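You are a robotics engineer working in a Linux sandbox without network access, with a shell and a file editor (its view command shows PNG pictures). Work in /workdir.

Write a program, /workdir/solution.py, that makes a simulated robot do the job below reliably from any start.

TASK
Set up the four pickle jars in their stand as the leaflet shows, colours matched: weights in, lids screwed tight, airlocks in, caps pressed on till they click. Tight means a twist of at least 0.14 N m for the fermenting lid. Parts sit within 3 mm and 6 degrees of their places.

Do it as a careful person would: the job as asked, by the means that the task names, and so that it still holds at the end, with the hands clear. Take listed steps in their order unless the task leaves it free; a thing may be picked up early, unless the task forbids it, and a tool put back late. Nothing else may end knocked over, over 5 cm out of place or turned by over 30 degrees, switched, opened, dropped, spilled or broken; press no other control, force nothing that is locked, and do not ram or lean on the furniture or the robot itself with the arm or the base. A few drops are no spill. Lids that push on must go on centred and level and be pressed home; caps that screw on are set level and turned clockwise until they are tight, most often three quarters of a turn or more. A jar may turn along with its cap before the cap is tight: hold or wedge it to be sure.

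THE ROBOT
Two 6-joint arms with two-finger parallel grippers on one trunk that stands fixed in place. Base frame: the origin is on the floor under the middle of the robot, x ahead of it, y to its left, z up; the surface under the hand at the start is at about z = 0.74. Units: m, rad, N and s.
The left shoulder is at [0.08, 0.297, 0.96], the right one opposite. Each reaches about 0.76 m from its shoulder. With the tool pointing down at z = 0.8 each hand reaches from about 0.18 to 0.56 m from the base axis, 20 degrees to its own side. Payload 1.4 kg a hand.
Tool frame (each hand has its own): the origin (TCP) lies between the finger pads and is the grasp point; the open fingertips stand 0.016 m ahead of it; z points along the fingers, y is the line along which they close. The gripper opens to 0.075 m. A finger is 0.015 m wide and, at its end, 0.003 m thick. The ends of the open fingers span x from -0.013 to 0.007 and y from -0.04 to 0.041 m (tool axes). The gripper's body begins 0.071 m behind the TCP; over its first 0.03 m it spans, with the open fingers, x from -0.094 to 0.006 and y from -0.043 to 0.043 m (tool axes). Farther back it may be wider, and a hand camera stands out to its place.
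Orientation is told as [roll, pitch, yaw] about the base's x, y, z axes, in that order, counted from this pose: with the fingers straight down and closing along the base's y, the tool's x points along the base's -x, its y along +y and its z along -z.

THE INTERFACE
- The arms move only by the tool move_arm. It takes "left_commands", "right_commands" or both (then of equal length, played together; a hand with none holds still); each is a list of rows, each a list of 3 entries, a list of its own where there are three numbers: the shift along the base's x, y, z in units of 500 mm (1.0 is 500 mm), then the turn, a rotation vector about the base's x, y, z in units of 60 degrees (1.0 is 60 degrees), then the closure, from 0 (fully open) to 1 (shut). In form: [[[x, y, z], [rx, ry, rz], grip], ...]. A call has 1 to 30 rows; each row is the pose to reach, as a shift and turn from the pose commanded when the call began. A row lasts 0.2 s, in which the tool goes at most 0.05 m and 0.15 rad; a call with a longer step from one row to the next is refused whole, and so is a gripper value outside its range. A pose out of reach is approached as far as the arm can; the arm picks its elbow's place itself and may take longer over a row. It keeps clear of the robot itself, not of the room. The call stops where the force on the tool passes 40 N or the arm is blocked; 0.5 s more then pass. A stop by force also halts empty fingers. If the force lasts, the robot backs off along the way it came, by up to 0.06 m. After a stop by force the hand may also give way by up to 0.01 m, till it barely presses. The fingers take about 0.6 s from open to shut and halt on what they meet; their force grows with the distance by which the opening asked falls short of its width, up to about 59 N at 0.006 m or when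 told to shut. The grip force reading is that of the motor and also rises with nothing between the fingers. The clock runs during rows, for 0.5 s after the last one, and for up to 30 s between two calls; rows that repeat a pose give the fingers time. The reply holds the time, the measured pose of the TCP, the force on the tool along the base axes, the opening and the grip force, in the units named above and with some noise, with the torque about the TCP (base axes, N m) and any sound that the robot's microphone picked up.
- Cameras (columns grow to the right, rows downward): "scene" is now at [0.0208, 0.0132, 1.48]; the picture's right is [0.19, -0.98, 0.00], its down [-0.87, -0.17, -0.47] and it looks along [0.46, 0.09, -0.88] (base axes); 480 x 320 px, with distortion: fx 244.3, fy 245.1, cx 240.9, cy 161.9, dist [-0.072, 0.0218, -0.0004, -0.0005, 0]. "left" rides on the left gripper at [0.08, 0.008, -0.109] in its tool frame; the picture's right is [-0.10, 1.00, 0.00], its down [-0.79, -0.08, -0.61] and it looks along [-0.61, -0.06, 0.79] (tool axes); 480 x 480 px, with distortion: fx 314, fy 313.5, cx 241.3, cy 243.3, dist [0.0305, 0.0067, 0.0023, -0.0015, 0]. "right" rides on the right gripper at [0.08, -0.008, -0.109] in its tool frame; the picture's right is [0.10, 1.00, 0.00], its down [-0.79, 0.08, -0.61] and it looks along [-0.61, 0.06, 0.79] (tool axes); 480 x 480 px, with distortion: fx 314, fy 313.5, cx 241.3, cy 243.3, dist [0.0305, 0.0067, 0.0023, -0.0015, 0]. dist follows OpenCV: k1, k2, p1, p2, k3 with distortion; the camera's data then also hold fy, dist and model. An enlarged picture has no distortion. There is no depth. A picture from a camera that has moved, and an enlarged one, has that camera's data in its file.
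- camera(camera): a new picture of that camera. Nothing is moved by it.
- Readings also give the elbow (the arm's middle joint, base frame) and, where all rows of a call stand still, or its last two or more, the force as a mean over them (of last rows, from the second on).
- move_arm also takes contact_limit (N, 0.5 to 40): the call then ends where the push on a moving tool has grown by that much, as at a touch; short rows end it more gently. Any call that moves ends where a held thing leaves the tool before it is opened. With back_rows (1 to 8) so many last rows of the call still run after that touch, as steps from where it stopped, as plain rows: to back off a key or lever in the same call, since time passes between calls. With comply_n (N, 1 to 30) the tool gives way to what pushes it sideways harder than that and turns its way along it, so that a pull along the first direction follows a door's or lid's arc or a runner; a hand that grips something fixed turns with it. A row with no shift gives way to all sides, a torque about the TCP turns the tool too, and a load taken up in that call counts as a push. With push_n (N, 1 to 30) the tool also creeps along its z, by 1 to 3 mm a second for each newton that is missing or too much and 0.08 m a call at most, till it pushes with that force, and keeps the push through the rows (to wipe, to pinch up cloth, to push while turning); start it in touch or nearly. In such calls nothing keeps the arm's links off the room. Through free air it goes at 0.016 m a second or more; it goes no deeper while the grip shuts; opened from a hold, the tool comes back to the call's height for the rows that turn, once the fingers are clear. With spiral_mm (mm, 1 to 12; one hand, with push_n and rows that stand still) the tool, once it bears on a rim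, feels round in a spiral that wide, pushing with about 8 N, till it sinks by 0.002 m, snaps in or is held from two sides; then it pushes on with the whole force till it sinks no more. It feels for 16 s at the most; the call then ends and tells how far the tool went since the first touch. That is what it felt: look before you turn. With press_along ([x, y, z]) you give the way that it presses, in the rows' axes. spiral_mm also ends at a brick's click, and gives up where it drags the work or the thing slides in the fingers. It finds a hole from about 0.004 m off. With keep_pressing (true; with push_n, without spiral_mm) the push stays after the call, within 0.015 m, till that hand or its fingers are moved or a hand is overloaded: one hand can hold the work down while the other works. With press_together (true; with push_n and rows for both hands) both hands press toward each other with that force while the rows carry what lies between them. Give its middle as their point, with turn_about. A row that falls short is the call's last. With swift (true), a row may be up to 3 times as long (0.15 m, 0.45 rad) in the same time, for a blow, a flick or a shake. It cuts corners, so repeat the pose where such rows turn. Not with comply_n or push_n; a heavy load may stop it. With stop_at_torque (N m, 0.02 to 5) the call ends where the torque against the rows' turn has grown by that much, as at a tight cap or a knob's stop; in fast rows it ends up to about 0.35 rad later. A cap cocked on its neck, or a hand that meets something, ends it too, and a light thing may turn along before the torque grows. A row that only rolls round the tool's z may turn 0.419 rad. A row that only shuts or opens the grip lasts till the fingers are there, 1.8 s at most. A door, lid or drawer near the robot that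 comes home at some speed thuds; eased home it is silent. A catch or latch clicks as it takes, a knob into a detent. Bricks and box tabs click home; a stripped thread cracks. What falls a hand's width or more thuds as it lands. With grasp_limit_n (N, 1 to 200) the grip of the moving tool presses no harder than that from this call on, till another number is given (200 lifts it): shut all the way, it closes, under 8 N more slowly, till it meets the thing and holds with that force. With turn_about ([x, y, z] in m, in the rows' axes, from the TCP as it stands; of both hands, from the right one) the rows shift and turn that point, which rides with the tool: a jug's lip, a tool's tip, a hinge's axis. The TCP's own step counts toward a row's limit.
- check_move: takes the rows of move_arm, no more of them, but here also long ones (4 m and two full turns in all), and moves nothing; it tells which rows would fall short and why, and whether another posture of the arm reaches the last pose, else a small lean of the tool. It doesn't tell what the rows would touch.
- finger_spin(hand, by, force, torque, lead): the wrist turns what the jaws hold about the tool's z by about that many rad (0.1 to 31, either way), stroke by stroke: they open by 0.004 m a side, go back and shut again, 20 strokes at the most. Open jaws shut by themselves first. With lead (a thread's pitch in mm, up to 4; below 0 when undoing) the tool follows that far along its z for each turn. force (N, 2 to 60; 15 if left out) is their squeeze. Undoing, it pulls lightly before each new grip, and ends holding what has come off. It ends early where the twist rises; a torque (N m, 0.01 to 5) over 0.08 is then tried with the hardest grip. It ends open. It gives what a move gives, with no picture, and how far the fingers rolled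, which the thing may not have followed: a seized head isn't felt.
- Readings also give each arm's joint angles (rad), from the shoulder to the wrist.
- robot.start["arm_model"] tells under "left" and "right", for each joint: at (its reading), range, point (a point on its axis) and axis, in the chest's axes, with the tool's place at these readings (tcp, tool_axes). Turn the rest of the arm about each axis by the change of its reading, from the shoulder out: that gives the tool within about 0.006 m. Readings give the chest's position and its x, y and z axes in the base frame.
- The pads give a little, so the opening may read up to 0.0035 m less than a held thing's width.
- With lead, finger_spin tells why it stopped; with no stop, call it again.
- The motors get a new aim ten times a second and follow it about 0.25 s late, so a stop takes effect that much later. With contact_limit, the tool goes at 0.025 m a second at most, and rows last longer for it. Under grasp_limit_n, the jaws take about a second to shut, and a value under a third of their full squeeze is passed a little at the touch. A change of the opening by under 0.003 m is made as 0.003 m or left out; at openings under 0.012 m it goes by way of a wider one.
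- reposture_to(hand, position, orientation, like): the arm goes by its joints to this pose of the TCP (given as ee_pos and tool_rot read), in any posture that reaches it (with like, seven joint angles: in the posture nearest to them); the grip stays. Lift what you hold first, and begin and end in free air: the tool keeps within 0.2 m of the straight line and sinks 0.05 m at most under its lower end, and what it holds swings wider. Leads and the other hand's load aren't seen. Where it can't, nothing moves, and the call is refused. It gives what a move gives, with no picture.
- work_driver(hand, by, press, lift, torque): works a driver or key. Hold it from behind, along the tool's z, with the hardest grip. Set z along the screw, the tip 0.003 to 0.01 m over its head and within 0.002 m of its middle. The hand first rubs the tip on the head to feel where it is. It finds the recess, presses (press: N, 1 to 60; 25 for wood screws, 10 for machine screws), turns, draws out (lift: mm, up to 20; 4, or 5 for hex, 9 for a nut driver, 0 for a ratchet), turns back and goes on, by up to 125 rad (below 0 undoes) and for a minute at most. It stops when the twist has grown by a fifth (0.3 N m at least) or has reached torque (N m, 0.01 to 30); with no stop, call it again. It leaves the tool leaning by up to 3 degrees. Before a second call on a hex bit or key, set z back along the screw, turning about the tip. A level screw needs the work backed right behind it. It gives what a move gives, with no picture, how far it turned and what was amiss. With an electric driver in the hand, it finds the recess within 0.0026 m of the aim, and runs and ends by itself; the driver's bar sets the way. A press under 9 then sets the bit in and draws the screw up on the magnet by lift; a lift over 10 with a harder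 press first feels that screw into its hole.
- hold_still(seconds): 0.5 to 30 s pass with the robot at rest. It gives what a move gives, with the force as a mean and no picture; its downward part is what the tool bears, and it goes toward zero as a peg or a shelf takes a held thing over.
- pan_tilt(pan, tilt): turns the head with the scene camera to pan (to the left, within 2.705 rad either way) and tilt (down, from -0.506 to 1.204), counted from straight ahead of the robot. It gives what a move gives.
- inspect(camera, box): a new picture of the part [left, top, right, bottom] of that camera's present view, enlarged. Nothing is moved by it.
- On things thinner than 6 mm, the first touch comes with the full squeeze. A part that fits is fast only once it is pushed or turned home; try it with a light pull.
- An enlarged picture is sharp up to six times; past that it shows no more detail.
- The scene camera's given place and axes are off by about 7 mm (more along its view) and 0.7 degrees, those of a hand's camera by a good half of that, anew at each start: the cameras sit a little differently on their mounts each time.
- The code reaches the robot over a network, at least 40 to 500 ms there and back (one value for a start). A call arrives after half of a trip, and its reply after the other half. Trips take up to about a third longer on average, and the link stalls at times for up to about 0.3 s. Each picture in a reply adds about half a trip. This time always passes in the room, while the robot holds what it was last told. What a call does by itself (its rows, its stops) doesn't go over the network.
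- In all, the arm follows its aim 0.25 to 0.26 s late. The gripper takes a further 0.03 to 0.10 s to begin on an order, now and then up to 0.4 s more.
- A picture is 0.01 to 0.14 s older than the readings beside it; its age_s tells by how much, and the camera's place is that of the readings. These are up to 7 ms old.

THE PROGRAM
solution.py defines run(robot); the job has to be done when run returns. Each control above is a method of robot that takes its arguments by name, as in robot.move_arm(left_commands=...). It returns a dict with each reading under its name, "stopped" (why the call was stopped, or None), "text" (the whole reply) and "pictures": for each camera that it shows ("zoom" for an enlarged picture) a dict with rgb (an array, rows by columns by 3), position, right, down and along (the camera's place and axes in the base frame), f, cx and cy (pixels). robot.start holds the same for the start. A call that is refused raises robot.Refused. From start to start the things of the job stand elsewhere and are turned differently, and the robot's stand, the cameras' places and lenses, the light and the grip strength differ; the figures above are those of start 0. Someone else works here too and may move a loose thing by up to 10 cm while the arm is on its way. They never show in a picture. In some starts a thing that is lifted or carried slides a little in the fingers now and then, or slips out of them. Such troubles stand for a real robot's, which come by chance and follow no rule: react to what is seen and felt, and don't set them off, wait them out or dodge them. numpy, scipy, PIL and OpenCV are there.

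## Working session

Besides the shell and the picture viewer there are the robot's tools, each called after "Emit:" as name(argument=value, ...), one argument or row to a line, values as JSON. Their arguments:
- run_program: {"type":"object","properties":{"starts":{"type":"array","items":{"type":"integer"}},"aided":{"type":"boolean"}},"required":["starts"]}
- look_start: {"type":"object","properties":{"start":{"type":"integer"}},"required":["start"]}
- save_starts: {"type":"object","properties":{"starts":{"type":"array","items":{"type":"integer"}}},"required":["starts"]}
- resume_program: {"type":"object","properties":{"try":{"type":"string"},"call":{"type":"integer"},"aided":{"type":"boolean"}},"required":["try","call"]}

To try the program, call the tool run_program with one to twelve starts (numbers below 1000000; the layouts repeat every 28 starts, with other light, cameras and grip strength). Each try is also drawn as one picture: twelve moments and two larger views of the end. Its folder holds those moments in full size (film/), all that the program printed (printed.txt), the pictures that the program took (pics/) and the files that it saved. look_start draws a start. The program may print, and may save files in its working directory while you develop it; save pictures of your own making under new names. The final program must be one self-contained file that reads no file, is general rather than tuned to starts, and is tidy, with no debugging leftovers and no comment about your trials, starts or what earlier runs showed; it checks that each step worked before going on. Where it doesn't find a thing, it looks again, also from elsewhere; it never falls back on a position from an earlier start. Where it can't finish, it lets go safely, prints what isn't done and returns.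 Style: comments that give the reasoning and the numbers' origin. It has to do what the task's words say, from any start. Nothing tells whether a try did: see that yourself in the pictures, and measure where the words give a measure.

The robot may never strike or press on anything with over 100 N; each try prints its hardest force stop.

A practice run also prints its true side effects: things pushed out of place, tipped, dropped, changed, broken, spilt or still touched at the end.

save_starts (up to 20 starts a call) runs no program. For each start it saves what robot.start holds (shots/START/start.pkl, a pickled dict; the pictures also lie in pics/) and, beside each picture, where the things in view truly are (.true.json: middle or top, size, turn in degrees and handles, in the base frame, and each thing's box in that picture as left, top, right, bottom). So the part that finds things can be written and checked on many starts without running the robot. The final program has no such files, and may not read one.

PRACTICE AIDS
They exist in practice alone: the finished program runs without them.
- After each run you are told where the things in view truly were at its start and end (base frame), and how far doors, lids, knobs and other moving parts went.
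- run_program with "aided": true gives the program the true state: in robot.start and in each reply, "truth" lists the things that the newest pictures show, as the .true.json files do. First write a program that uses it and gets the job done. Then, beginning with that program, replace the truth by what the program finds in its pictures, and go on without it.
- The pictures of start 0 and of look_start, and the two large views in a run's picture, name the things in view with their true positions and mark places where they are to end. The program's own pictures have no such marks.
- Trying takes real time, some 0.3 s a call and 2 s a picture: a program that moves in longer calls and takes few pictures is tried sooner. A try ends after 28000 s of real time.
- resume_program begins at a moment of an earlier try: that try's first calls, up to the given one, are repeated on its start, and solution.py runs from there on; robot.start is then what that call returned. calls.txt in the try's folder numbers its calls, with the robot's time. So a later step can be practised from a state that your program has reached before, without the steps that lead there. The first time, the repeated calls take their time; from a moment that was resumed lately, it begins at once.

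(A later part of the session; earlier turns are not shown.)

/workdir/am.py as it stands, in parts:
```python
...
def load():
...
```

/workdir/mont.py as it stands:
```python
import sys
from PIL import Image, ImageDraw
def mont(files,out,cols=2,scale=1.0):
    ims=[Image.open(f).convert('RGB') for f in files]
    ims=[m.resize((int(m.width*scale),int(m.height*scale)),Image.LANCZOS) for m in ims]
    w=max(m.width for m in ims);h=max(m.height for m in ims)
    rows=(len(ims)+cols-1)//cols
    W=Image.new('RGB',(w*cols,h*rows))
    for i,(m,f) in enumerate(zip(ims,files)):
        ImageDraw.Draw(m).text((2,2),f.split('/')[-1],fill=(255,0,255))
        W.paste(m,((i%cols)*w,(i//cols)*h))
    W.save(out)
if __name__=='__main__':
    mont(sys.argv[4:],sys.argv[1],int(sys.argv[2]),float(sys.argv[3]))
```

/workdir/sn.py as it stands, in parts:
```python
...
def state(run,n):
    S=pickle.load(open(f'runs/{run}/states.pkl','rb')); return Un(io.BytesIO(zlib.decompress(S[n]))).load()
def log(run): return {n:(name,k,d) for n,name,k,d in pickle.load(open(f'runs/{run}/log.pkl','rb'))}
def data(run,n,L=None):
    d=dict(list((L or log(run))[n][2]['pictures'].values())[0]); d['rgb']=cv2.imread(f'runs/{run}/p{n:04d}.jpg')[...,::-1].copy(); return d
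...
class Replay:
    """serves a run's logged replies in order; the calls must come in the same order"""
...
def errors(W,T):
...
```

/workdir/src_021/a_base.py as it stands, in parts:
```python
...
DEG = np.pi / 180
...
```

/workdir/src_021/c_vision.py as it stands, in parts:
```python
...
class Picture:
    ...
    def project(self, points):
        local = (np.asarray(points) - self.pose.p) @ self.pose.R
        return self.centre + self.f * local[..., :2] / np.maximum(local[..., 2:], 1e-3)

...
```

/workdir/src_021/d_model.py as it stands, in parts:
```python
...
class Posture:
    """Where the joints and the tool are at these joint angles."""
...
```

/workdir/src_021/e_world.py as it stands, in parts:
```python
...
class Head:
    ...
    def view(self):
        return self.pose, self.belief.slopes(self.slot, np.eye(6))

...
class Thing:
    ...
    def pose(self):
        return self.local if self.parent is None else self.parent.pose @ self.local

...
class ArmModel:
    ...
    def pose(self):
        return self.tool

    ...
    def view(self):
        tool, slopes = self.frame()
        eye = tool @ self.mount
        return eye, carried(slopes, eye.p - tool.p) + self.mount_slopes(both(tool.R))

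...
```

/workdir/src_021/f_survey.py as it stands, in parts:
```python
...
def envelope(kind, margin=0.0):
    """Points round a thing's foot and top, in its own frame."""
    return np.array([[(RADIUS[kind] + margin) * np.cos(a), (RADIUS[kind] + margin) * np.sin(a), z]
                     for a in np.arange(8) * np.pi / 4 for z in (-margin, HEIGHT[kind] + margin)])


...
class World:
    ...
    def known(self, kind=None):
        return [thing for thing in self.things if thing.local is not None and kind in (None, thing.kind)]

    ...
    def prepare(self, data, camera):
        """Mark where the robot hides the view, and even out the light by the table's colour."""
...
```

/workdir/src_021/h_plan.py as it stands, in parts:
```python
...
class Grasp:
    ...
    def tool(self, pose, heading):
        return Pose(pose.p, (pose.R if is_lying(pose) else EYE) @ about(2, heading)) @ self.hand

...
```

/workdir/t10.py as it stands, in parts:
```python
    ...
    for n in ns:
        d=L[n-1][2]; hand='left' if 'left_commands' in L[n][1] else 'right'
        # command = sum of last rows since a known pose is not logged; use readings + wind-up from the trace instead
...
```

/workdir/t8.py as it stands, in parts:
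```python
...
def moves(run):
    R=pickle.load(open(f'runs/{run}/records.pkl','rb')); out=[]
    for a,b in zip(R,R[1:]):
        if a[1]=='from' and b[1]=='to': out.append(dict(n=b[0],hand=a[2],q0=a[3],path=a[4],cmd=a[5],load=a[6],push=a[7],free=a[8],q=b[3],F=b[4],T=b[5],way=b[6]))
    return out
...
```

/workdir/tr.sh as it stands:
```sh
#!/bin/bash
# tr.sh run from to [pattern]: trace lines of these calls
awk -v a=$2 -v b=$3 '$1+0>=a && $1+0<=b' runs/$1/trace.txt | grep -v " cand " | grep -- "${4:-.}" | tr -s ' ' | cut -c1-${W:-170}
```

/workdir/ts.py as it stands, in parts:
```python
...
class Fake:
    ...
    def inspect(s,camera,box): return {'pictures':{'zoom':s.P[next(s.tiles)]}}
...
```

```bash
cd /workdir; W=190 ./tr.sh 021_start123 285 330 | grep -v "^[0-9]* *\(left\|right\|scene\) [a-z]* *\(jar\|lid\|cap\|airlock\|stand\)" | head -70
```

```text
285 left weight 148 0.87 0.74 [ 0.8 -0.6 0.4 -0.1 -0. -0. ]
285 left weight 55 0.58 0.57 [ 0.4 -0.9 -0.1 0.2 -1.1 -0. ]
285 TRUTH weight [-21.5 4.3 0.5] z 0.751 tilt 0/0.1
285 settled [ 1.3 -0.1 -0.4 0. -0. -0.3]
287 drive left 4 short [ 3. 5. -6. 2. 1. 3.] xyz [ 1.3 -0.7 0. ] F [ 0.2 -0.3 -2.2] [-0.01 -0.06 0. ] w 0.0129 
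288 left weight 101 0.59 0.85 [ 1.4 1.4 -0.5 0.8 -0.7 0. ]
288 left weight 98 1.0 0.89 [ 0.7 0.3 -0.5 0. -0.7 -0. ]
288 TRUTH weight [-21.1 5.3 -0.1] z 0.781 tilt 0/0.6
289 drive left 28 short [ 1. -3. -5. 7. 6. -1.] xyz [0.1 0.5 3. ] F [-3.9 3.3 -1.3] [-0.05 -0.04 0.04] w 0.0129 
290 left weight 101 0.59 0.57 [-1. 0.4 0.3 -0.7 0.9 0. ]
290 left weight 98 0.64 0.67 [ 0.2 -0.6 -0.4 0.2 -0.3 -0. ]
291 scene weight 94 0.59 0.66 [ 0.3 1. -0.5 -0.8 -0.4 -0. ]
291 TRUTH stand [-25.5 4.6 1.1] z 0.753 tilt 0/0.3; red jar [-23.4 4.6 1.2] z 0.798 tilt 0/0.2; weight [-21.6 3.2 -0.5] z 0.886 tilt 1/0.5
292 drive left 3 short [ 2. 6. -7. 1. 4. -1.] xyz [ 0.7 -0.7 -0.8] F [ 3.3 -2.4 0.7] [ 0. 0.06 -0.03] w 0.0129 
293 left weight 103 0.61 0.45 [-1.5 0.9 0.6 -1. 0.5 0. ]
293 left weight 110 0.7 0.62 [ 0.5 -0.1 -0.4 0. -0.4 -0. ]
294 scene weight 92 0.58 0.51 [-0.8 0.2 0.6 -1. 0.7 -0. ]
294 scene weight 49 0.31 0.62 [ 0.3 -0. 0.1 -0.6 0.4 -0. ]
294 TRUTH stand [-25.5 4.6 1.2] z 0.753 tilt 0/0.3; red jar [-23.4 4.6 1.2] z 0.798 tilt 0/0.1; weight [-23.2 4.3 -0.5] z 0.867 tilt 1/0.5
295 drive left 1 short [ 2. 7. -7. 15. 2. -1.] xyz [-2.3 0.6 -2.8] F [ 1.3 -0.7 1.8] [0.01 0.05 0.03] w 0.0129 
296 drive left 1 short [ 1. -4. -4. -4. 0. -3.] xyz [ 1.6 -1.2 3.6] F [ 4.4 -2.5 1. ] [-0.02 0.07 0. ] w 0.0129 
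297 drive left 1 short [-0. -4. 1. -6. -0. 1.] xyz [ 1.4 -0.8 2.6] F [-0.7 -0.1 -1.6] [-0.01 -0.02 -0.02] w 0.0129 
298 drive left 1 short [ 2. 0. -9. 11. 4. 0.] xyz [-0.5 0.1 2. ] F [-1.7 1.2 -0.8] [-0.02 -0.04 -0.03] w 0.0129 
298 settled [-0.5 0.2 1.3 1. -0.2 -0.6]
298 TRUTH weight [-21.8 5.6 -1.1] z 0.861 tilt 0/1.1
299 drive left 9 short [ 1. -2. -5. 4. 3. 1.] xyz [ 0.7 -0.4 2.6] F [ 0.2 -1. 1.9] [-0.04 0.08 0. ] w 0.0129 
299 REP down weight [-0.9 0.4 -0.3]
299 REP sunk weight [-0.9 0.4 -0.3]
300 drive left 1 short [ 2. 1. -6. 4. 3. 2.] xyz [ 0.1 -1. 1.2] F [ 0.3 1.1 -1.7] [-0.02 -0.04 0.03] w 0.0129 
301 drive left 1 short [ 1. -4. 2. -1. -2. 1.] xyz [-0.2 -0.7 1.5] F [ 0.9 -0.1 -1.6] [-0.03 -0.04 -0.03] w 0.0129 
302 drive left 1 short [ 0. -2. 1. -1. -1. 2.] xyz [-0.2 -0.4 0.6] F [-1.2 0.9 -0.2] [ 0. -0.03 -0.01] w 0.0129 
303 drive left 1 short [ 0. -0. -1. 2. -2. -0.] xyz [-0.5 -0.3 0.3] F [ 2.3 -2.3 -1.4] [-0.01 -0.02 -0.01] w 0.0129 
304 drive left 1 short [ 0. -1. 2. -1. -0. -1.] xyz [-0.3 0.1 -0.3] F [-2.7 2.1 -0.6] [-0.02 -0.04 -0.01] w 0.0129 
304 settled [-0.3 -0. -0.7 0.9 -0. -2.1]
304 REP centred [0.3 0. 2.7]
305 drive left 1 short [ 0. -0. -1. 1. 0. 0.] xyz [0. 0. 0.3] F [-0.2 0. -1. ] [-0.02 0. 0.03] w 0.0129 
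307 drive left 5 short [ 0. 9. -15. 10. -0. -0.] xyz [ 0.3 -0.5 -0.7] F [ 1.2 0.1 -0.8] [-0.05 -0.01 -0.03] w 0.0218 
308 left weight 164 1.0 0.52 [ 0.3 0.3 1.6 -0.9 -0.9 0. ]
308 left weight 108 0.72 0.62 [ 0.3 0.2 -0.4 -0. -0.3 -0. ]
309 scene weight 151 0.96 0.49 [ 0.3 -0.5 0. -0.6 -0.4 -0. ]
309 scene weight 50 0.31 0.58 [0.1 0.1 0.1 0.2 0.1 0. ]
309 TRUTH weight [-23.1 3.7 0.4] z 0.832 tilt 0/0.4
309 REP seated weight [-0.6 -0.9 0.1] 0.5
309 SNAP
309 PLAN weight [0.7379 0.3573 0.74 ] yellow left 50 True 4.84 True
310 drive left 25 short [ -0. 18. -15. 21. -1. 2.] xyz [-3.2 -0.7 -9.2] F [-7.1 -0.9 1.4] [ 0.01 -0.04 0.01] w 0.0319 
311 left weight 168 1.0 0.01 [ 0. 0. 0. 0. -0. 0.]
312 scene weight 115 1.0 0.37 [ 0.4 -0.1 0. -0.1 -0.2 0. ]
312 scene weight 139 1.0 0.67 [ 0.3 0.3 0.2 -0.1 -0.3 -0. ]
312 TRUTH weight [-22.1 3.3 0.5] z 0.751 tilt 0/0.1
312 MISHAP the weight is not where it should be
312 SNAP
313 STOP stopped in row 6 (left hand): the force on the tool passed its limit at 40 N (the readings are from after the stop); the commanded pose is now the measured one 0.0319 [ 5.6 0.6 -1.8
313 MISHAP the left arm was stopped: stopped in row 6 (left hand): the force on the tool passed its limit at 40 N (the readings are from after the stop); the commanded pose is now the measur
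313 SNAP
314 STOP stopped in row 8 (left hand): the force on the tool passed its limit at 40 N (the readings are from after the stop); the commanded pose is now the measured one 0.0319 [ 2.5 0.1 -0.9
314 MISHAP the left arm was stopped: stopped in row 8 (left hand): the force on the tool passed its limit at 40 N (the readings are from after the stop); the commanded pose is now the measur
314 SNAP
315 STOP stopped in row 9 (left hand): the force on the tool passed its limit at 40 N (the readings are from after the stop); the commanded pose is now the measured one 0.0319 [ 5.8 1. -0.8]
315 MISHAP the left arm was stopped: stopped in row 9 (left hand): the force on the tool passed its limit at 40 N (the readings are from after the stop); the commanded pose is now the measur
315 SNAP
316 STOP stopped in row 8 (left hand): the force on the tool passed its limit at 40 N (the readings are from after the stop); the commanded pose is now the measured one 0.0319 [ 0. -0.5 -1.8
316 MISHAP the left arm was stopped: stopped in row 8 (left hand): the force on the tool passed its limit at 40 N (the readings are from after the stop); the commanded pose is now the measur
316 SNAP
317 STOP stopped in row 7 (left hand): the force on the tool passed its limit at 40 N (the readings are from after the stop); the commanded pose is now the measured one 0.0319 [ 5.9 1.5 -0.3
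317 MISHAP the left arm was stopped: stopped in row 7 (left hand): the force on the tool passed its limit at 40 N (the readings are from after the stop); the commanded pose is now the measur
317 SNAP
318 STOP stopped in row 6 (left hand): the force on the tool passed its limit at 40 N (the readings are from after the stop); the commanded pose is now the measured one 0.0319 [-2.4 -1. -1.7
318 MISHAP the left arm was stopped: stopped in row 6 (left hand): the force on the tool passed its limit at 40 N (the readings are from after the stop); the commanded pose is now the measur
318 SNAP
```

```bash
cd /workdir; cat view.py; cat sn.py; cat dev.py; cat xf.py
```

```text
"""[SRC=src_021] view.py RUN N1 N2 ... : replay from the last snapshot, draw expected edges (magenta) and fits (green) -> /tmp/m.png"""
from sn import *
def replay(run,ns):
    S=sorted(pickle.load(open(f'runs/{run}/states.pkl','rb'))); k=max(s for s in S if s<min(ns)); j=state(run,k); W=j.world
    R=j.robot=W.robot=Replay(run,k,max(ns)); out={}; m=World.measure
    def measure(self,pic,cam,t):
        if R.n in ns:
            pic.pose=cam.view()[0]; im=out.setdefault(R.n,cv2.resize(pic.rgb,None,fx=2,fy=2))
            if len(Edges(pic,t.kind,t.colour,t.pose,self.scene(t))):
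                for p in Edges(pic,t.kind,t.colour,t.pose,self.scene(t)).pixels: cv2.circle(im,tuple((p*2+.5).astype(int)),1,(255,0,255),-1)
        return m(self,pic,cam,t)
    World.measure=measure
    try:
        for kind in SEAT:
            if j.open_places(kind): j.stage(kind)
    except End: pass
    except AssertionError as e: print('diverged',e)
    World.measure=m
    return j,out
if __name__=='__main__':
    import contextlib; ims=[]
    for arg in sys.argv[1:]:
        run,ns=arg.split(':'); ns=list(map(int,ns.split(',')))
        with contextlib.redirect_stdout(io.StringIO()): j,out=replay(run,ns)
        for n in ns:
            if n in out:
                im=cv2.resize(out[n],None,fx=0.45,fy=0.45,interpolation=cv2.INTER_AREA); im=np.pad(im,((0,432-im.shape[0]),(0,432-im.shape[1]),(0,0)))
                ims.append(cv2.putText(im,f'{run[9:]}:{n}',(4,14),0,0.5,(0,255,0)))
            else: print('no',run,n)
    ims+=[ims[0]*0]*(-len(ims)%3 if len(ims)>3 else 0)
    cv2.imwrite('/tmp/m.png',np.vstack([np.hstack(ims[i:i+3]) for i in range(0,len(ims),3)])[...,::-1])
"""offline access to a run's snapshots, pictures and log"""
from dv import *
import dv,io,zlib
dv.record=dv.check=dv.snapshot=lambda *a:None
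class Un(pickle.Unpickler):
    def persistent_load(s,i): return None if i=='ROBOT' else getattr(dv,i)
def state(run,n):
    S=pickle.load(open(f'runs/{run}/states.pkl','rb')); return Un(io.BytesIO(zlib.decompress(S[n]))).load()
def log(run): return {n:(name,k,d) for n,name,k,d in pickle.load(open(f'runs/{run}/log.pkl','rb'))}
def data(run,n,L=None):
    d=dict(list((L or log(run))[n][2]['pictures'].values())[0]); d['rgb']=cv2.imread(f'runs/{run}/p{n:04d}.jpg')[...,::-1].copy(); return d
class End(Exception): pass
class Replay:
    """serves a run's logged replies in order; the calls must come in the same order"""
    Refused=RuntimeError
    def __init__(s,run,n=0,last=10**9):
        s.run,s.L,s.n,s.last=run,log(run),n,last
        if n==0:
            s.start=s.L[0][2]
            for c,p in s.start['pictures'].items(): p['rgb']=np.zeros((320 if c=='scene' else 480,480,3),np.uint8)
        Replay.me=s
    def __getattr__(s,name):
        def call(**k):
            s.n+=1
            if s.n not in s.L or s.n>s.last: raise End()
            nm,kk,d=s.L[s.n]; assert nm==name,(s.n,nm,name)
            if name in('inspect','camera'): return dict(d,pictures={list(d['pictures'])[0]:data(s.run,s.n,s.L)})
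            return d
        return call
def truth(L):
    T=[]
    for n in sorted(L):
        for t in L[n][2].get('truth') or []:
            if not any(norm(np.array(u['centre'])-t['centre'])<0.02 for u in T): T.append(t)
    return T
def errors(W,T):
    E=[];P=[]
    for t in W.known():
        m=t.pose((0,-0.007,0.0135)) if t.kind=='stand' else t.middle
        x=min(T,key=lambda x:norm(np.array(x['centre'])-m))
        if norm(np.array(x['centre'])-m)<0.03: E.append((m-x['centre'])[:2]); P.append(m[:2]-[0.5,0])
    E,P=np.array(E),np.array(P)
    A=np.vstack([np.c_[np.ones(len(P)),0*P[:,0],-P[:,1],P[:,0]],np.c_[0*P[:,0],np.ones(len(P)),P[:,0],P[:,1]]]); b=np.r_[E[:,0],E[:,1]]
    x=np.linalg.lstsq(A,b,rcond=None)[0]; r=b-A@x
    return f'shift {x[:2]*1e3} rot {x[2]*57:.2f} scale {x[3]*100:.2f}% rms {r.std()*1e3:.2f} max {abs(r).max()*1e3:.1f}'


# ---- development harness ----
import pickle, io, base64, zlib, time, traceback
np.set_printoptions(precision=4, suppress=True, linewidth=220)
TRACE = []
class Logged:
    def __init__(s, robot, n=0):
        s.r, s.n, s.log, s.start, s.Refused = robot, n, [], robot.start, robot.Refused
        Logged.me = s; s.keep('start', {}, robot.start)
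    def keep(s, name, k, r):
        d = {a: b for a, b in r.items() if a != 'pictures'}
        d['pictures'] = {c: {a: b for a, b in p.items() if a != 'rgb'} for c, p in r.get('pictures', {}).items()}
        if name in ('camera', 'inspect'):
            cv2.imwrite('p%04d.jpg' % s.n, list(r['pictures'].values())[0]['rgb'][..., ::-1], [1, 95])
        s.log.append((s.n, name, k, d))
    def __getattr__(s, name):
        def call(**k):
            r = getattr(s.r, name)(**k); s.n += 1; s.keep(name, k, r); return r
        return call
def trace(*a):
    TRACE.append('%d ' % Logged.me.n + ' '.join(str(x) for x in a))
class Pk(pickle.Pickler):
    def persistent_id(s, o):
        if isinstance(o, Logged): return 'ROBOT'
        if isinstance(o, type) and globals().get(o.__name__) is o and o.__module__ == Pose.__module__: return o.__name__
class Un(pickle.Unpickler):
    def persistent_load(s, i): return Logged.me if i == 'ROBOT' else globals()[i]
STATES = {}
def snapshot(job):
    b = io.BytesIO(); cov = job.world.belief.cov; Pk(b).dump(job); STATES[Logged.me.n] = zlib.compress(b.getvalue()); trace('SNAP')
def restore(text): return Un(io.BytesIO(zlib.decompress(base64.b64decode(text)))).load()
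def harness(robot, main, n=0):
    r = Logged(robot, n)
    try: main(r)
    except Exception: trace(traceback.format_exc()); print(traceback.format_exc()[-600:])
    finally:
        pickle.dump(r.log, open('log.pkl', 'wb')); pickle.dump(STATES, open('states.pkl', 'wb')); open('trace.txt', 'w').write('\n'.join(TRACE) + '\n')
KIND = {'stand': 'stand', 'jar': 'jar', 'weight': 'weight', 'airlock': 'airlock', 'lid': 'lid', 'cap': 'cap'}
def check(things):
    """aided only: estimate minus truth (mm), with the stand's own error for reference"""
    T = next((d['truth'] for _, _, _, d in Logged.me.log[::-1] if d.get('truth')), None)
    if not T: return
    out = []
    for t in things:
        c = [x for x in T if t.kind == x['name'].split()[-1]]
        if not c: continue
        m = t.pose((0, -0.007, 0.0135)) if t.kind == 'stand' else t.middle
        x = min(c, key=lambda x: norm(np.array(x['centre']) - m))
        if norm(np.array(x['centre']) - m) < 0.03: out.append(f"{t} {np.round((m - x['centre']) * 1e3, 1)} z {x['centre'][2]} tilt {x['tilt']}/{np.degrees(np.arccos(min(1, t.pose.z[2]))):.1f}")
    trace('  TRUTH', '; '.join(out))
RECORDS = []
def record(*a):
    RECORDS.append((Logged.me.n,) + a); pickle.dump(RECORDS, open('records.pkl', 'wb')) if len(RECORDS) % 10 == 0 else None
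def main(robot): run_job(robot)
```

```bash
cd /workdir; cat > /tmp/a.py <<'E'
from sn import *
L=log('021_start123')
for n in range(309,316):
    nm,k,d=L[n]; print(n,nm,d.get('left_joint angles'),d.get('left_ee_pos'),d.get('left_tool_rot'),d.get('clock'), [ (t['name'],t['centre']) for t in d.get('truth',[]) if 'weight' in t['name'] and t['centre'][0]>0.65])
    if nm=='inspect': print({a:(np.round(b,3) if a!='model' else b) for a,b in d['pictures']['zoom'].items() if a in('position','along','age_s','f')})
E
SRC=src_021 python3 /tmp/a.py 2>&1 | cut -c1-260 || true; SRC=src_021 PYTHONPATH=. python3 /tmp/a.py | cut -c1-260; python3 mont.py /tmp/m.png 2 1 runs/021_start123/p0311.jpg runs/021_start123/p0312.jpg
```

```text
309 inspect None None None None [('pickling weight', [0.76, 0.354, 0.751])]
{'position': array([0.031, 0.   , 1.49 ]), 'along': array([ 0.58 ,  0.001, -0.814]), 'f': np.float64(1573.8), 'age_s': np.float64(0.078)}
310 move_arm [-0.133, 1.358, 0.0, 0.435, 0.401, 1.339, -0.152] [0.7556, 0.3607, 0.8463] [-0.017, -0.967, -0.131] 495.2 [('pickling weight', [0.76, 0.354, 0.751])]
311 inspect None None None None [('pickling weight', [0.76, 0.354, 0.751])]
{'position': array([0.623, 0.388, 0.841]), 'along': array([ 0.978, -0.202,  0.052]), 'f': np.float64(319.5), 'age_s': np.float64(0.102)}
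312 inspect None None None None [('pickling weight', [0.76, 0.354, 0.751])]
{'position': array([0.031, 0.   , 1.49 ]), 'along': array([ 0.58 ,  0.001, -0.814]), 'f': np.float64(768.6), 'age_s': np.float64(0.087)}
313 move_arm [-0.131, 1.41, 0.0, 0.469, 0.517, 1.339, -0.154] [0.7197, 0.3546, 0.7806] [-0.089, -0.77, -0.077] 497.8 [('pickling weight', [0.76, 0.354, 0.751])]
314 move_arm [-0.131, 1.384, 0.0, 0.497, 0.637, 1.34, -0.154] [0.6929, 0.3513, 0.7735] [-0.118, -0.651, -0.056] 500.1 [('pickling weight', [0.76, 0.354, 0.751])]
315 move_arm [-0.133, 1.365, 0.0, 0.489, 0.766, 1.335, -0.148] [0.6699, 0.3481, 0.7761] [-0.148, -0.55, -0.037] 502.6 [('pickling weight', [0.76, 0.354, 0.751])]Traceback (most recent call last):
  File "/tmp/a.py", line 1, in <module>
    from sn import *
  File "/workdir/sn.py", line 2, in <module>
    from dv import *
  File "/workdir/dv.py", line 8, in <module>
    for f in sorted(glob.glob('/workdir/'+__import__('os').environ.get('SRC','src')+'/*.py')): exec(compile(open(f).read(),f,'exec'))
                                                                                               ~~~~^^^^^^^^^^^^^^^^^^^^^^^^^^^^^^^^^^
  File "/workdir/src_021/a_base.py", line 6, in <module>
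    import cv2
ModuleNotFoundError: No module named 'cv2'
```

View /tmp/m.png

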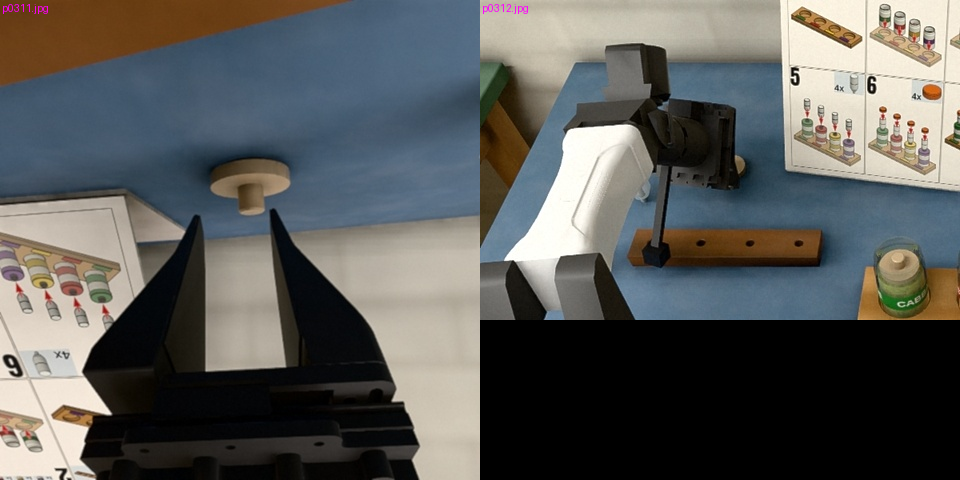

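```bash
cd /workdir; cat > /tmp/a.py <<'E'
from sn import *
run='021_start123'; L=log(run)
j=state(run,312); W=j.world; W.robot=j.robot=Replay(run,312)
a=W.arms['left']; print(np.round(a.errors[:3]*1e3,1),np.round(a.errors[3:12]/DEG,1),np.round(a.errors[12:18]/DEG,2)); print(a.q,a.tool.p,a.view()[0].p,a.view()[0].z)
ims=[]
for n,c in((311,a),(312,W.head)):
    p=W.prepare(data(run,n,L),c); im=p.rgb.copy()
    cv2.drawContours(im,cv2.findContours(p.hidden,cv2.RETR_LIST,cv2.CHAIN_APPROX_NONE)[0],-1,(0,255,0),1)
    for t in W.known('weight'):
        for q in p.project(t.pose(envelope('weight'))): cv2.circle(im,tuple(np.clip(q,-99,999).astype(int)),1,(255,0,255),-1)
    ims.append(np.pad(im,((0,480-im.shape[0]),(0,0),(0,0))))
cv2.imwrite('/tmp/m.png',np.hstack(ims)[...,::-1])
E
SRC=src_021 PYTHONPATH=.:$PYTHONPATH python3 - < /tmp/a.py | cut -c1-260; sed -n 311,314p runs/021_start123/calls.txt | cut -c1-200
```

```text
[-8.3  5.4 -1.8] [-0.  -1.4 -0.1  0.5  1.1 -0.3  3.3  0.6 -2.6] [0.   0.04 0.08 0.37 0.17 0.15]
[-0.1327  1.3557  0.4404  0.3977  1.3377 -0.1527] [0.7357 0.3602 0.8299] [0.6023 0.3943 0.8335] [ 0.9725 -0.2319 -0.0234]
311 495.4 s inspect
312 495.8 s inspect
313 497.8 s move_arm
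314 500.1 s move_arm
```

View /tmp/m.png

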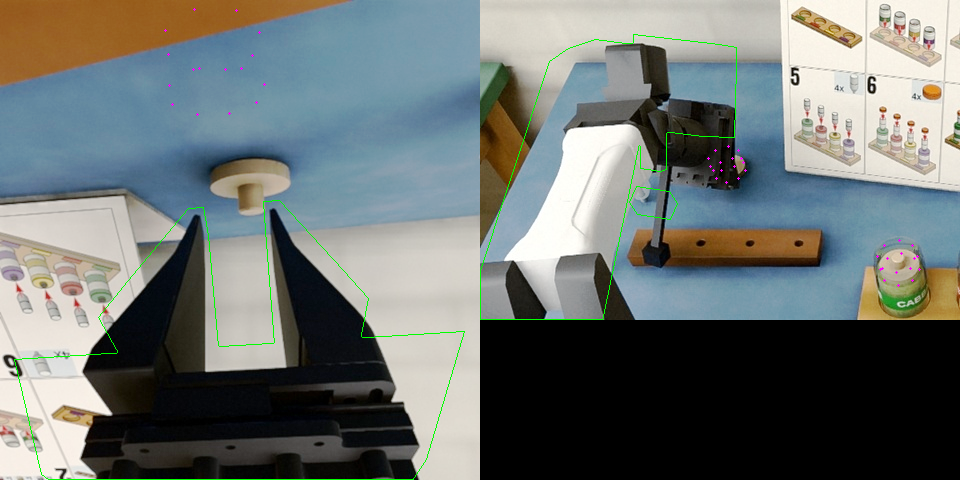

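```bash
cd /workdir; cat > /tmp/a.py <<'E'
from sn import *
run='021_start123'; L=log(run)
R=pickle.load(open(f'runs/{run}/records.pkl','rb'))
for r in R:
    if r[0] in(309,312) and r[1]=='from':
        print(r[0],r[3]); 
        for q,c in list(zip(r[4],r[5]))[-9:]: print(np.round(q,3),np.round(Posture('left',c).tool.p,3))
for n in (307,310,313,314): print(n,len(L[n][1]['left_commands']),L[n][2]['text'][:520].replace('\n',' | '))
print([ (n,L[n][0],L[n][2].get('left_ee_pos')) for n in range(366,378)])
E
SRC=src_021 python3 - < /tmp/a.py | cut -c1-560; ls runs/021_start123/pics | wc -l;  ls runs/021_start123/pics | grep "^31[0-3]"
```

```text
309 [0.554  0.9031 0.8969 0.8393 1.5544 0.0851]
[-0.083  1.024  1.047  0.177  1.359 -0.14 ] [0.708 0.326 0.841]
[-0.103  1.032  1.044  0.16   1.35  -0.145] [0.71  0.339 0.84 ]
[-0.12   1.04   1.041  0.146  1.342 -0.149] [0.711 0.349 0.838]
[-0.135  1.046  1.039  0.134  1.335 -0.152] [0.713 0.358 0.837]
[-0.135  1.103  0.937  0.178  1.335 -0.152] [0.721 0.358 0.833]
[-0.134  1.168  0.818  0.232  1.336 -0.152] [0.731 0.358 0.831]
[-0.133  1.248  0.669  0.301  1.336 -0.151] [0.741 0.359 0.828]
[-0.133  1.299  0.57   0.348  1.336 -0.151] [0.745 0.359 0.827]
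[-0.133  1.374  0.425  0.419  1.336 -0.151] [0.75  0.359 0.825]
312 [-0.1327  1.3557  0.4404  0.3977  1.3377 -0.1527]
[-0.133  1.357  0.423  0.415  1.338 -0.153] [0.753 0.36  0.837]
[-0.133  1.366  0.373  0.456  1.338 -0.153] [0.753 0.36  0.845]
[-0.133  1.375  0.34   0.48   1.338 -0.153] [0.753 0.36  0.849]
[-0.133  1.394  0.285  0.515  1.338 -0.153] [0.753 0.36  0.852]
[-0.133  1.41   0.238  0.546  1.338 -0.153] [0.746 0.359 0.836]
[-0.133  1.395  0.238  0.562  1.338 -0.153] [0.749 0.359 0.874]
[-0.133  1.387  0.238  0.569  1.338 -0.153] [0.748 0.359 0.878]
307 6 clock: 488.2 | left_ee_pos: [0.5301, 0.0016, 0.8946] | left_tool_rot: [-0.063, -0.499, -0.457] | left_ft_force: [1.2, 0.1, -0.8] | left_ft_torque: [-0.05, -0.01, -0.03] | left_width: 0.0218 | left_gripper_force: 0.1 | left_joint angles: [0.553, 0.902, 0.0, 0.897, 0.84, 1.555, 0.086] | left_elbow: [0.2529, 0.18, 1.123] | right_ee_pos: [0.3173, -0.4183, 1.1667] | right_tool_rot: [-0.089, -0.815, -0.34] | right_ft_force: [0.3, 0.6, 0.1] | right_ft_torque: [0.0, -0.03, 0.02] | right_width: 0.0218 | right_gripper_force: 0.0 | right_joint angles: [-0
310 26 clock: 495.2 | left_ee_pos: [0.7556, 0.3607, 0.8463] | left_tool_rot: [-0.017, -0.967, -0.131] | left_ft_force: [-7.1, -0.9, 1.4] | left_ft_torque: [0.01, -0.04, 0.01] | left_width: 0.0319 | left_gripper_force: 0.1 | left_joint angles: [-0.133, 1.358, 0.0, 0.435, 0.401, 1.339, -0.152] | left_elbow: [0.3358, 0.3369, 1.0159] | right_ee_pos: [0.3173, -0.4184, 1.1668] | right_tool_rot: [-0.089, -0.815, -0.34] | right_ft_force: [0.5, -0.3, -0.1] | right_ft_torque: [0.0, -0.01, 0.03] | right_width: 0.0218 | right_gripper_force: 0.1 | right_joint angl
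313 8 clock: 497.8 | left_ee_pos: [0.7197, 0.3546, 0.7806] | left_tool_rot: [-0.089, -0.77, -0.077] | left_ft_force: [5.6, 0.6, -1.8] | left_ft_torque: [-0.04, 0.06, 0.03] | left_width: 0.0319 | left_gripper_force: 0.1 | left_joint angles: [-0.131, 1.41, 0.0, 0.469, 0.517, 1.339, -0.154] | left_elbow: [0.3382, 0.337, 1.0019] | right_ee_pos: [0.3175, -0.4181, 1.1668] | right_tool_rot: [-0.089, -0.815, -0.34] | right_ft_force: [0.4, 1.2, -0.2] | right_ft_torque: [0.06, -0.01, 0.02] | right_width: 0.0218 | right_gripper_force: 0.0 | right_joint angles: 
314 15 clock: 500.1 | left_ee_pos: [0.6929, 0.3513, 0.7735] | left_tool_rot: [-0.118, -0.651, -0.056] | left_ft_force: [2.5, 0.1, -0.9] | left_ft_torque: [0.0, 0.05, 0.0] | left_width: 0.0319 | left_gripper_force: 0.0 | left_joint angles: [-0.131, 1.384, 0.0, 0.497, 0.637, 1.34, -0.154] | left_elbow: [0.3371, 0.3359, 1.0092] | right_ee_pos: [0.3175, -0.4179, 1.1668] | right_tool_rot: [-0.089, -0.815, -0.339] | right_ft_force: [0.6, -0.2, -0.5] | right_ft_torque: [-0.03, -0.03, 0.0] | right_width: 0.0218 | right_gripper_force: 0.0 | right_joint angles:
234
313_zoom.json
313_zoom.pngTraceback (most recent call last):
  File "<stdin>", line 9, in <module>
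KeyError: 370
```

```bash
cd /workdir; cat > solution.py <<'E'
import numpy as np, cv2
def run(robot):
    def show(r): print(r['clock'], r['left_ee_pos'], r['left_tool_rot'], r['left_joint angles'], r['left_ft_force'], r['stopped'])
    show(robot.start)
    for i in range(3):
        p = robot.inspect(camera='left', box=[0, 0, 480, 480])['pictures']['zoom']
        cv2.imwrite('q%d.jpg' % i, p['rgb'][..., ::-1]); print(np.round(p['position'], 3), p['age_s'])
        show(robot.hold_still(seconds=0.5))
E
```

```text
(no output)
```

Emit:
resume_program(
  try="021_start123",
  call=310,
)

```text
start 123: the program ran to its end; ended at 500 s after 6 calls; force stops 0; side effects: none; picture: runs/022_start123/film.png
truly, at the start (base frame, m): pickle stand middle [0.516, -0.031, 0.753], turned -88.0 degrees; fermenting cabbage jar middle [0.635, -0.068, 0.787], turned 38.0 degrees; pickling weight middle [0.356, -0.031, 0.751], turned -141.0 degrees; airlock middle [0.706, 0.454, 0.777], turned -86.0 degrees; fermenting radish jar middle [0.342, 0.45, 0.787], turned 56.0 degrees; pickling weight middle [0.512, 0.398, 0.751], turned 105.0 degrees; airlock middle [0.583, 0.483, 0.777], turned 5.0 degrees; fermenting carrot jar middle [0.336, -0.24, 0.787], turned -118.0 degrees; pickling weight middle [0.334, 0.301, 0.751], turned 57.0 degrees; airlock middle [0.426, 0.396, 0.777], turned -120.0 degrees; fermenting beetroot jar middle [0.63, 0.152, 0.787], turned -142.0 degrees; pickling weight middle [0.76, 0.354, 0.751], turned 57.0 degrees; airlock middle [0.403, 0.039, 0.777], turned -16.0 degrees; fermenting lid middle [0.366, 0.118, 0.753], turned -146.0 degrees; airlock cap middle [0.485, -0.341, 0.746], turned 145.0 degrees; fermenting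 lid middle [0.582, -0.425, 0.753], turned -126.0 degrees
truly, at the end (base frame, m): pickle stand middle [0.528, -0.036, 0.753], turned -91.0 degrees; fermenting cabbage jar middle [0.536, 0.099, 0.798], turned 63.0 degrees; pickling weight middle [0.529, -0.171, 0.832], turned -170.0 degrees; airlock middle [0.706, 0.454, 0.777], turned -86.0 degrees; fermenting radish jar middle [0.534, 0.008, 0.798], turned -11.0 degrees; pickling weight middle [0.534, 0.099, 0.832], turned 68.0 degrees; airlock middle [0.583, 0.483, 0.777], turned 5.0 degrees; fermenting carrot jar middle [0.533, -0.081, 0.798], turned -78.0 degrees; pickling weight middle [0.533, 0.008, 0.832], turned -20.0 degrees; airlock middle [0.426, 0.396, 0.777], turned -120.0 degrees; fermenting beetroot jar middle [0.53, -0.171, 0.798], turned 168.0 degrees; pickling weight middle [0.76, 0.354, 0.751], turned 57.0 degrees; airlock middle [0.403, 0.039, 0.777], turned -16.0 degrees; fermenting lid middle [0.366, 0.118, 0.753], turned -146.0 degrees; airlock cap middle [0.485, -0.341, 0.746], turned 145.0 degrees; fermenting lid middle [0.582, -0.425, 0.753], turned -126.0 degrees
495.2 [0.7556, 0.3608, 0.8461] [-0.018, -0.967, -0.131] [-0.133, 1.358, 0.0, 0.435, 0.401, 1.339, -0.152] [-7.3, -1.1, 1.4] None
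[0.623 0.388 0.841] 0.102
496.8 [0.7504, 0.3596, 0.8294] [-0.033, -0.93, -0.117] [-0.133, 1.381, 0.0, 0.431, 0.419, 1.339, -0.152] [-5.9, -1.2, 0.5] None
[0.614 0.387 0.824] 0.092
498.3 [0.7423, 0.3584, 0.8115] [-0.05, -0.889, -0.105] [-0.133, 1.381, 0.0, 0.475, 0.419, 1.339, -0.152] [-17.4, -3.3, -1.1] None
[0.61  0.386 0.817] 0.095
499.9 [0.7422, 0.3584, 0.8114] [-0.05, -0.889, -0.105] [-0.133, 1.382, 0.0, 0.475, 0.419, 1.339, -0.152] [-17.9, -1.8, -0.1] None
```

```bash
cd /workdir; python3 mont.py /tmp/m.png 3 0.6 runs/022_start123/q0.jpg runs/022_start123/q1.jpg runs/022_start123/q2.jpg
```

```text
(no output)
```

View /tmp/m.png

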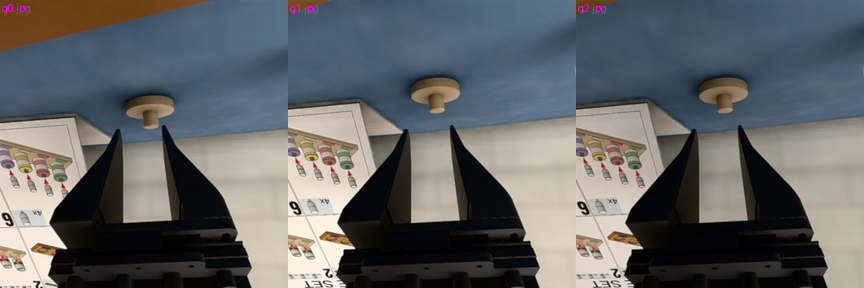

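```bash
cd /workdir; cat > solution.py <<'E'
import numpy as np, cv2
def run(robot):
    for i in range(12):
        p = robot.inspect(camera='left', box=[0, 0, 480, 480])['pictures']['zoom']
        a = p['rgb'].astype(int); m = (a[..., 0] > a[..., 2] + 15) & (a[..., 2] > 0.55 * a[..., 0]); m[:, :190] = 0; m[:, 310:] = 0; m[235:] = 0
        print(np.round(p['position'], 3), np.round(p['along'][2], 3), p['age_s'], np.round(np.median(np.argwhere(m), axis=0)))
    r = robot.hold_still(seconds=0.5); print(r['clock'], r['left_joint angles'])
E
```

```text
(no output)
```

Emit:
resume_program(
  try="021_start123",
  call=310,
)

```text
start 123: the program ran to its end; ended at 501 s after 13 calls; force stops 0; side effects: none; picture: runs/023_start123/film.png
truly, at the start (base frame, m): pickle stand middle [0.516, -0.031, 0.753], turned -88.0 degrees; fermenting cabbage jar middle [0.635, -0.068, 0.787], turned 38.0 degrees; pickling weight middle [0.356, -0.031, 0.751], turned -141.0 degrees; airlock middle [0.706, 0.454, 0.777], turned -86.0 degrees; fermenting radish jar middle [0.342, 0.45, 0.787], turned 56.0 degrees; pickling weight middle [0.512, 0.398, 0.751], turned 105.0 degrees; airlock middle [0.583, 0.483, 0.777], turned 5.0 degrees; fermenting carrot jar middle [0.336, -0.24, 0.787], turned -118.0 degrees; pickling weight middle [0.334, 0.301, 0.751], turned 57.0 degrees; airlock middle [0.426, 0.396, 0.777], turned -120.0 degrees; fermenting beetroot jar middle [0.63, 0.152, 0.787], turned -142.0 degrees; pickling weight middle [0.76, 0.354, 0.751], turned 57.0 degrees; airlock middle [0.403, 0.039, 0.777], turned -16.0 degrees; fermenting lid middle [0.366, 0.118, 0.753], turned -146.0 degrees; airlock cap middle [0.485, -0.341, 0.746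], turned 145.0 degrees; fermenting lid middle [0.582, -0.425, 0.753], turned -126.0 degrees
truly, at the end (base frame, m): pickle stand middle [0.528, -0.036, 0.753], turned -91.0 degrees; fermenting cabbage jar middle [0.536, 0.099, 0.798], turned 63.0 degrees; pickling weight middle [0.529, -0.171, 0.832], turned -170.0 degrees; airlock middle [0.706, 0.454, 0.777], turned -86.0 degrees; fermenting radish jar middle [0.534, 0.008, 0.798], turned -11.0 degrees; pickling weight middle [0.534, 0.099, 0.832], turned 68.0 degrees; fermenting carrot jar middle [0.533, -0.081, 0.798], turned -78.0 degrees; pickling weight middle [0.533, 0.008, 0.832], turned -20.0 degrees; fermenting beetroot jar middle [0.53, -0.171, 0.798], turned 168.0 degrees; pickling weight middle [0.76, 0.354, 0.751], turned 57.0 degrees; airlock middle [0.403, 0.039, 0.777], turned -16.0 degrees; fermenting lid middle [0.366, 0.118, 0.753], turned -146.0 degrees; airlock cap middle [0.485, -0.341, 0.746], turned 145.0 degrees; fermenting lid middle [0.582, -0.425, 0.753], turned -126.0 degrees; airlock cap middle [0.476, -0.459, 0.746], turned -37.0 degrees; fermenting lid middle [0.467, 0.275, 0.753], turned 88.0 degrees
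[0.623 0.388 0.841] 0.053 0.102 [181. 257.]
[0.619 0.388 0.832] 0.024 0.095 [221. 265.]
[0.618 0.387 0.83 ] 0.019 0.079 [211. 264.]
[0.618 0.387 0.829] 0.016 0.095 [192. 259.]
[0.618 0.387 0.829] 0.016 0.102 [166. 254.]
[0.611 0.386 0.82 ] -0.017 0.085 [162. 252.]
[0.61  0.386 0.817] -0.025 0.092 [160. 252.]
[0.61  0.386 0.817] -0.025 0.099 [162. 252.]
[0.61  0.386 0.817] -0.025 0.092 [156. 252.]
[0.61  0.386 0.817] -0.025 0.075 [162. 252.]
[0.61  0.386 0.817] -0.025 0.092 [161. 252.]
[0.61  0.386 0.817] -0.025 0.098 [159. 253.]
500.6 [-0.133, 1.382, 0.0, 0.475, 0.419, 1.339, -0.152]
```

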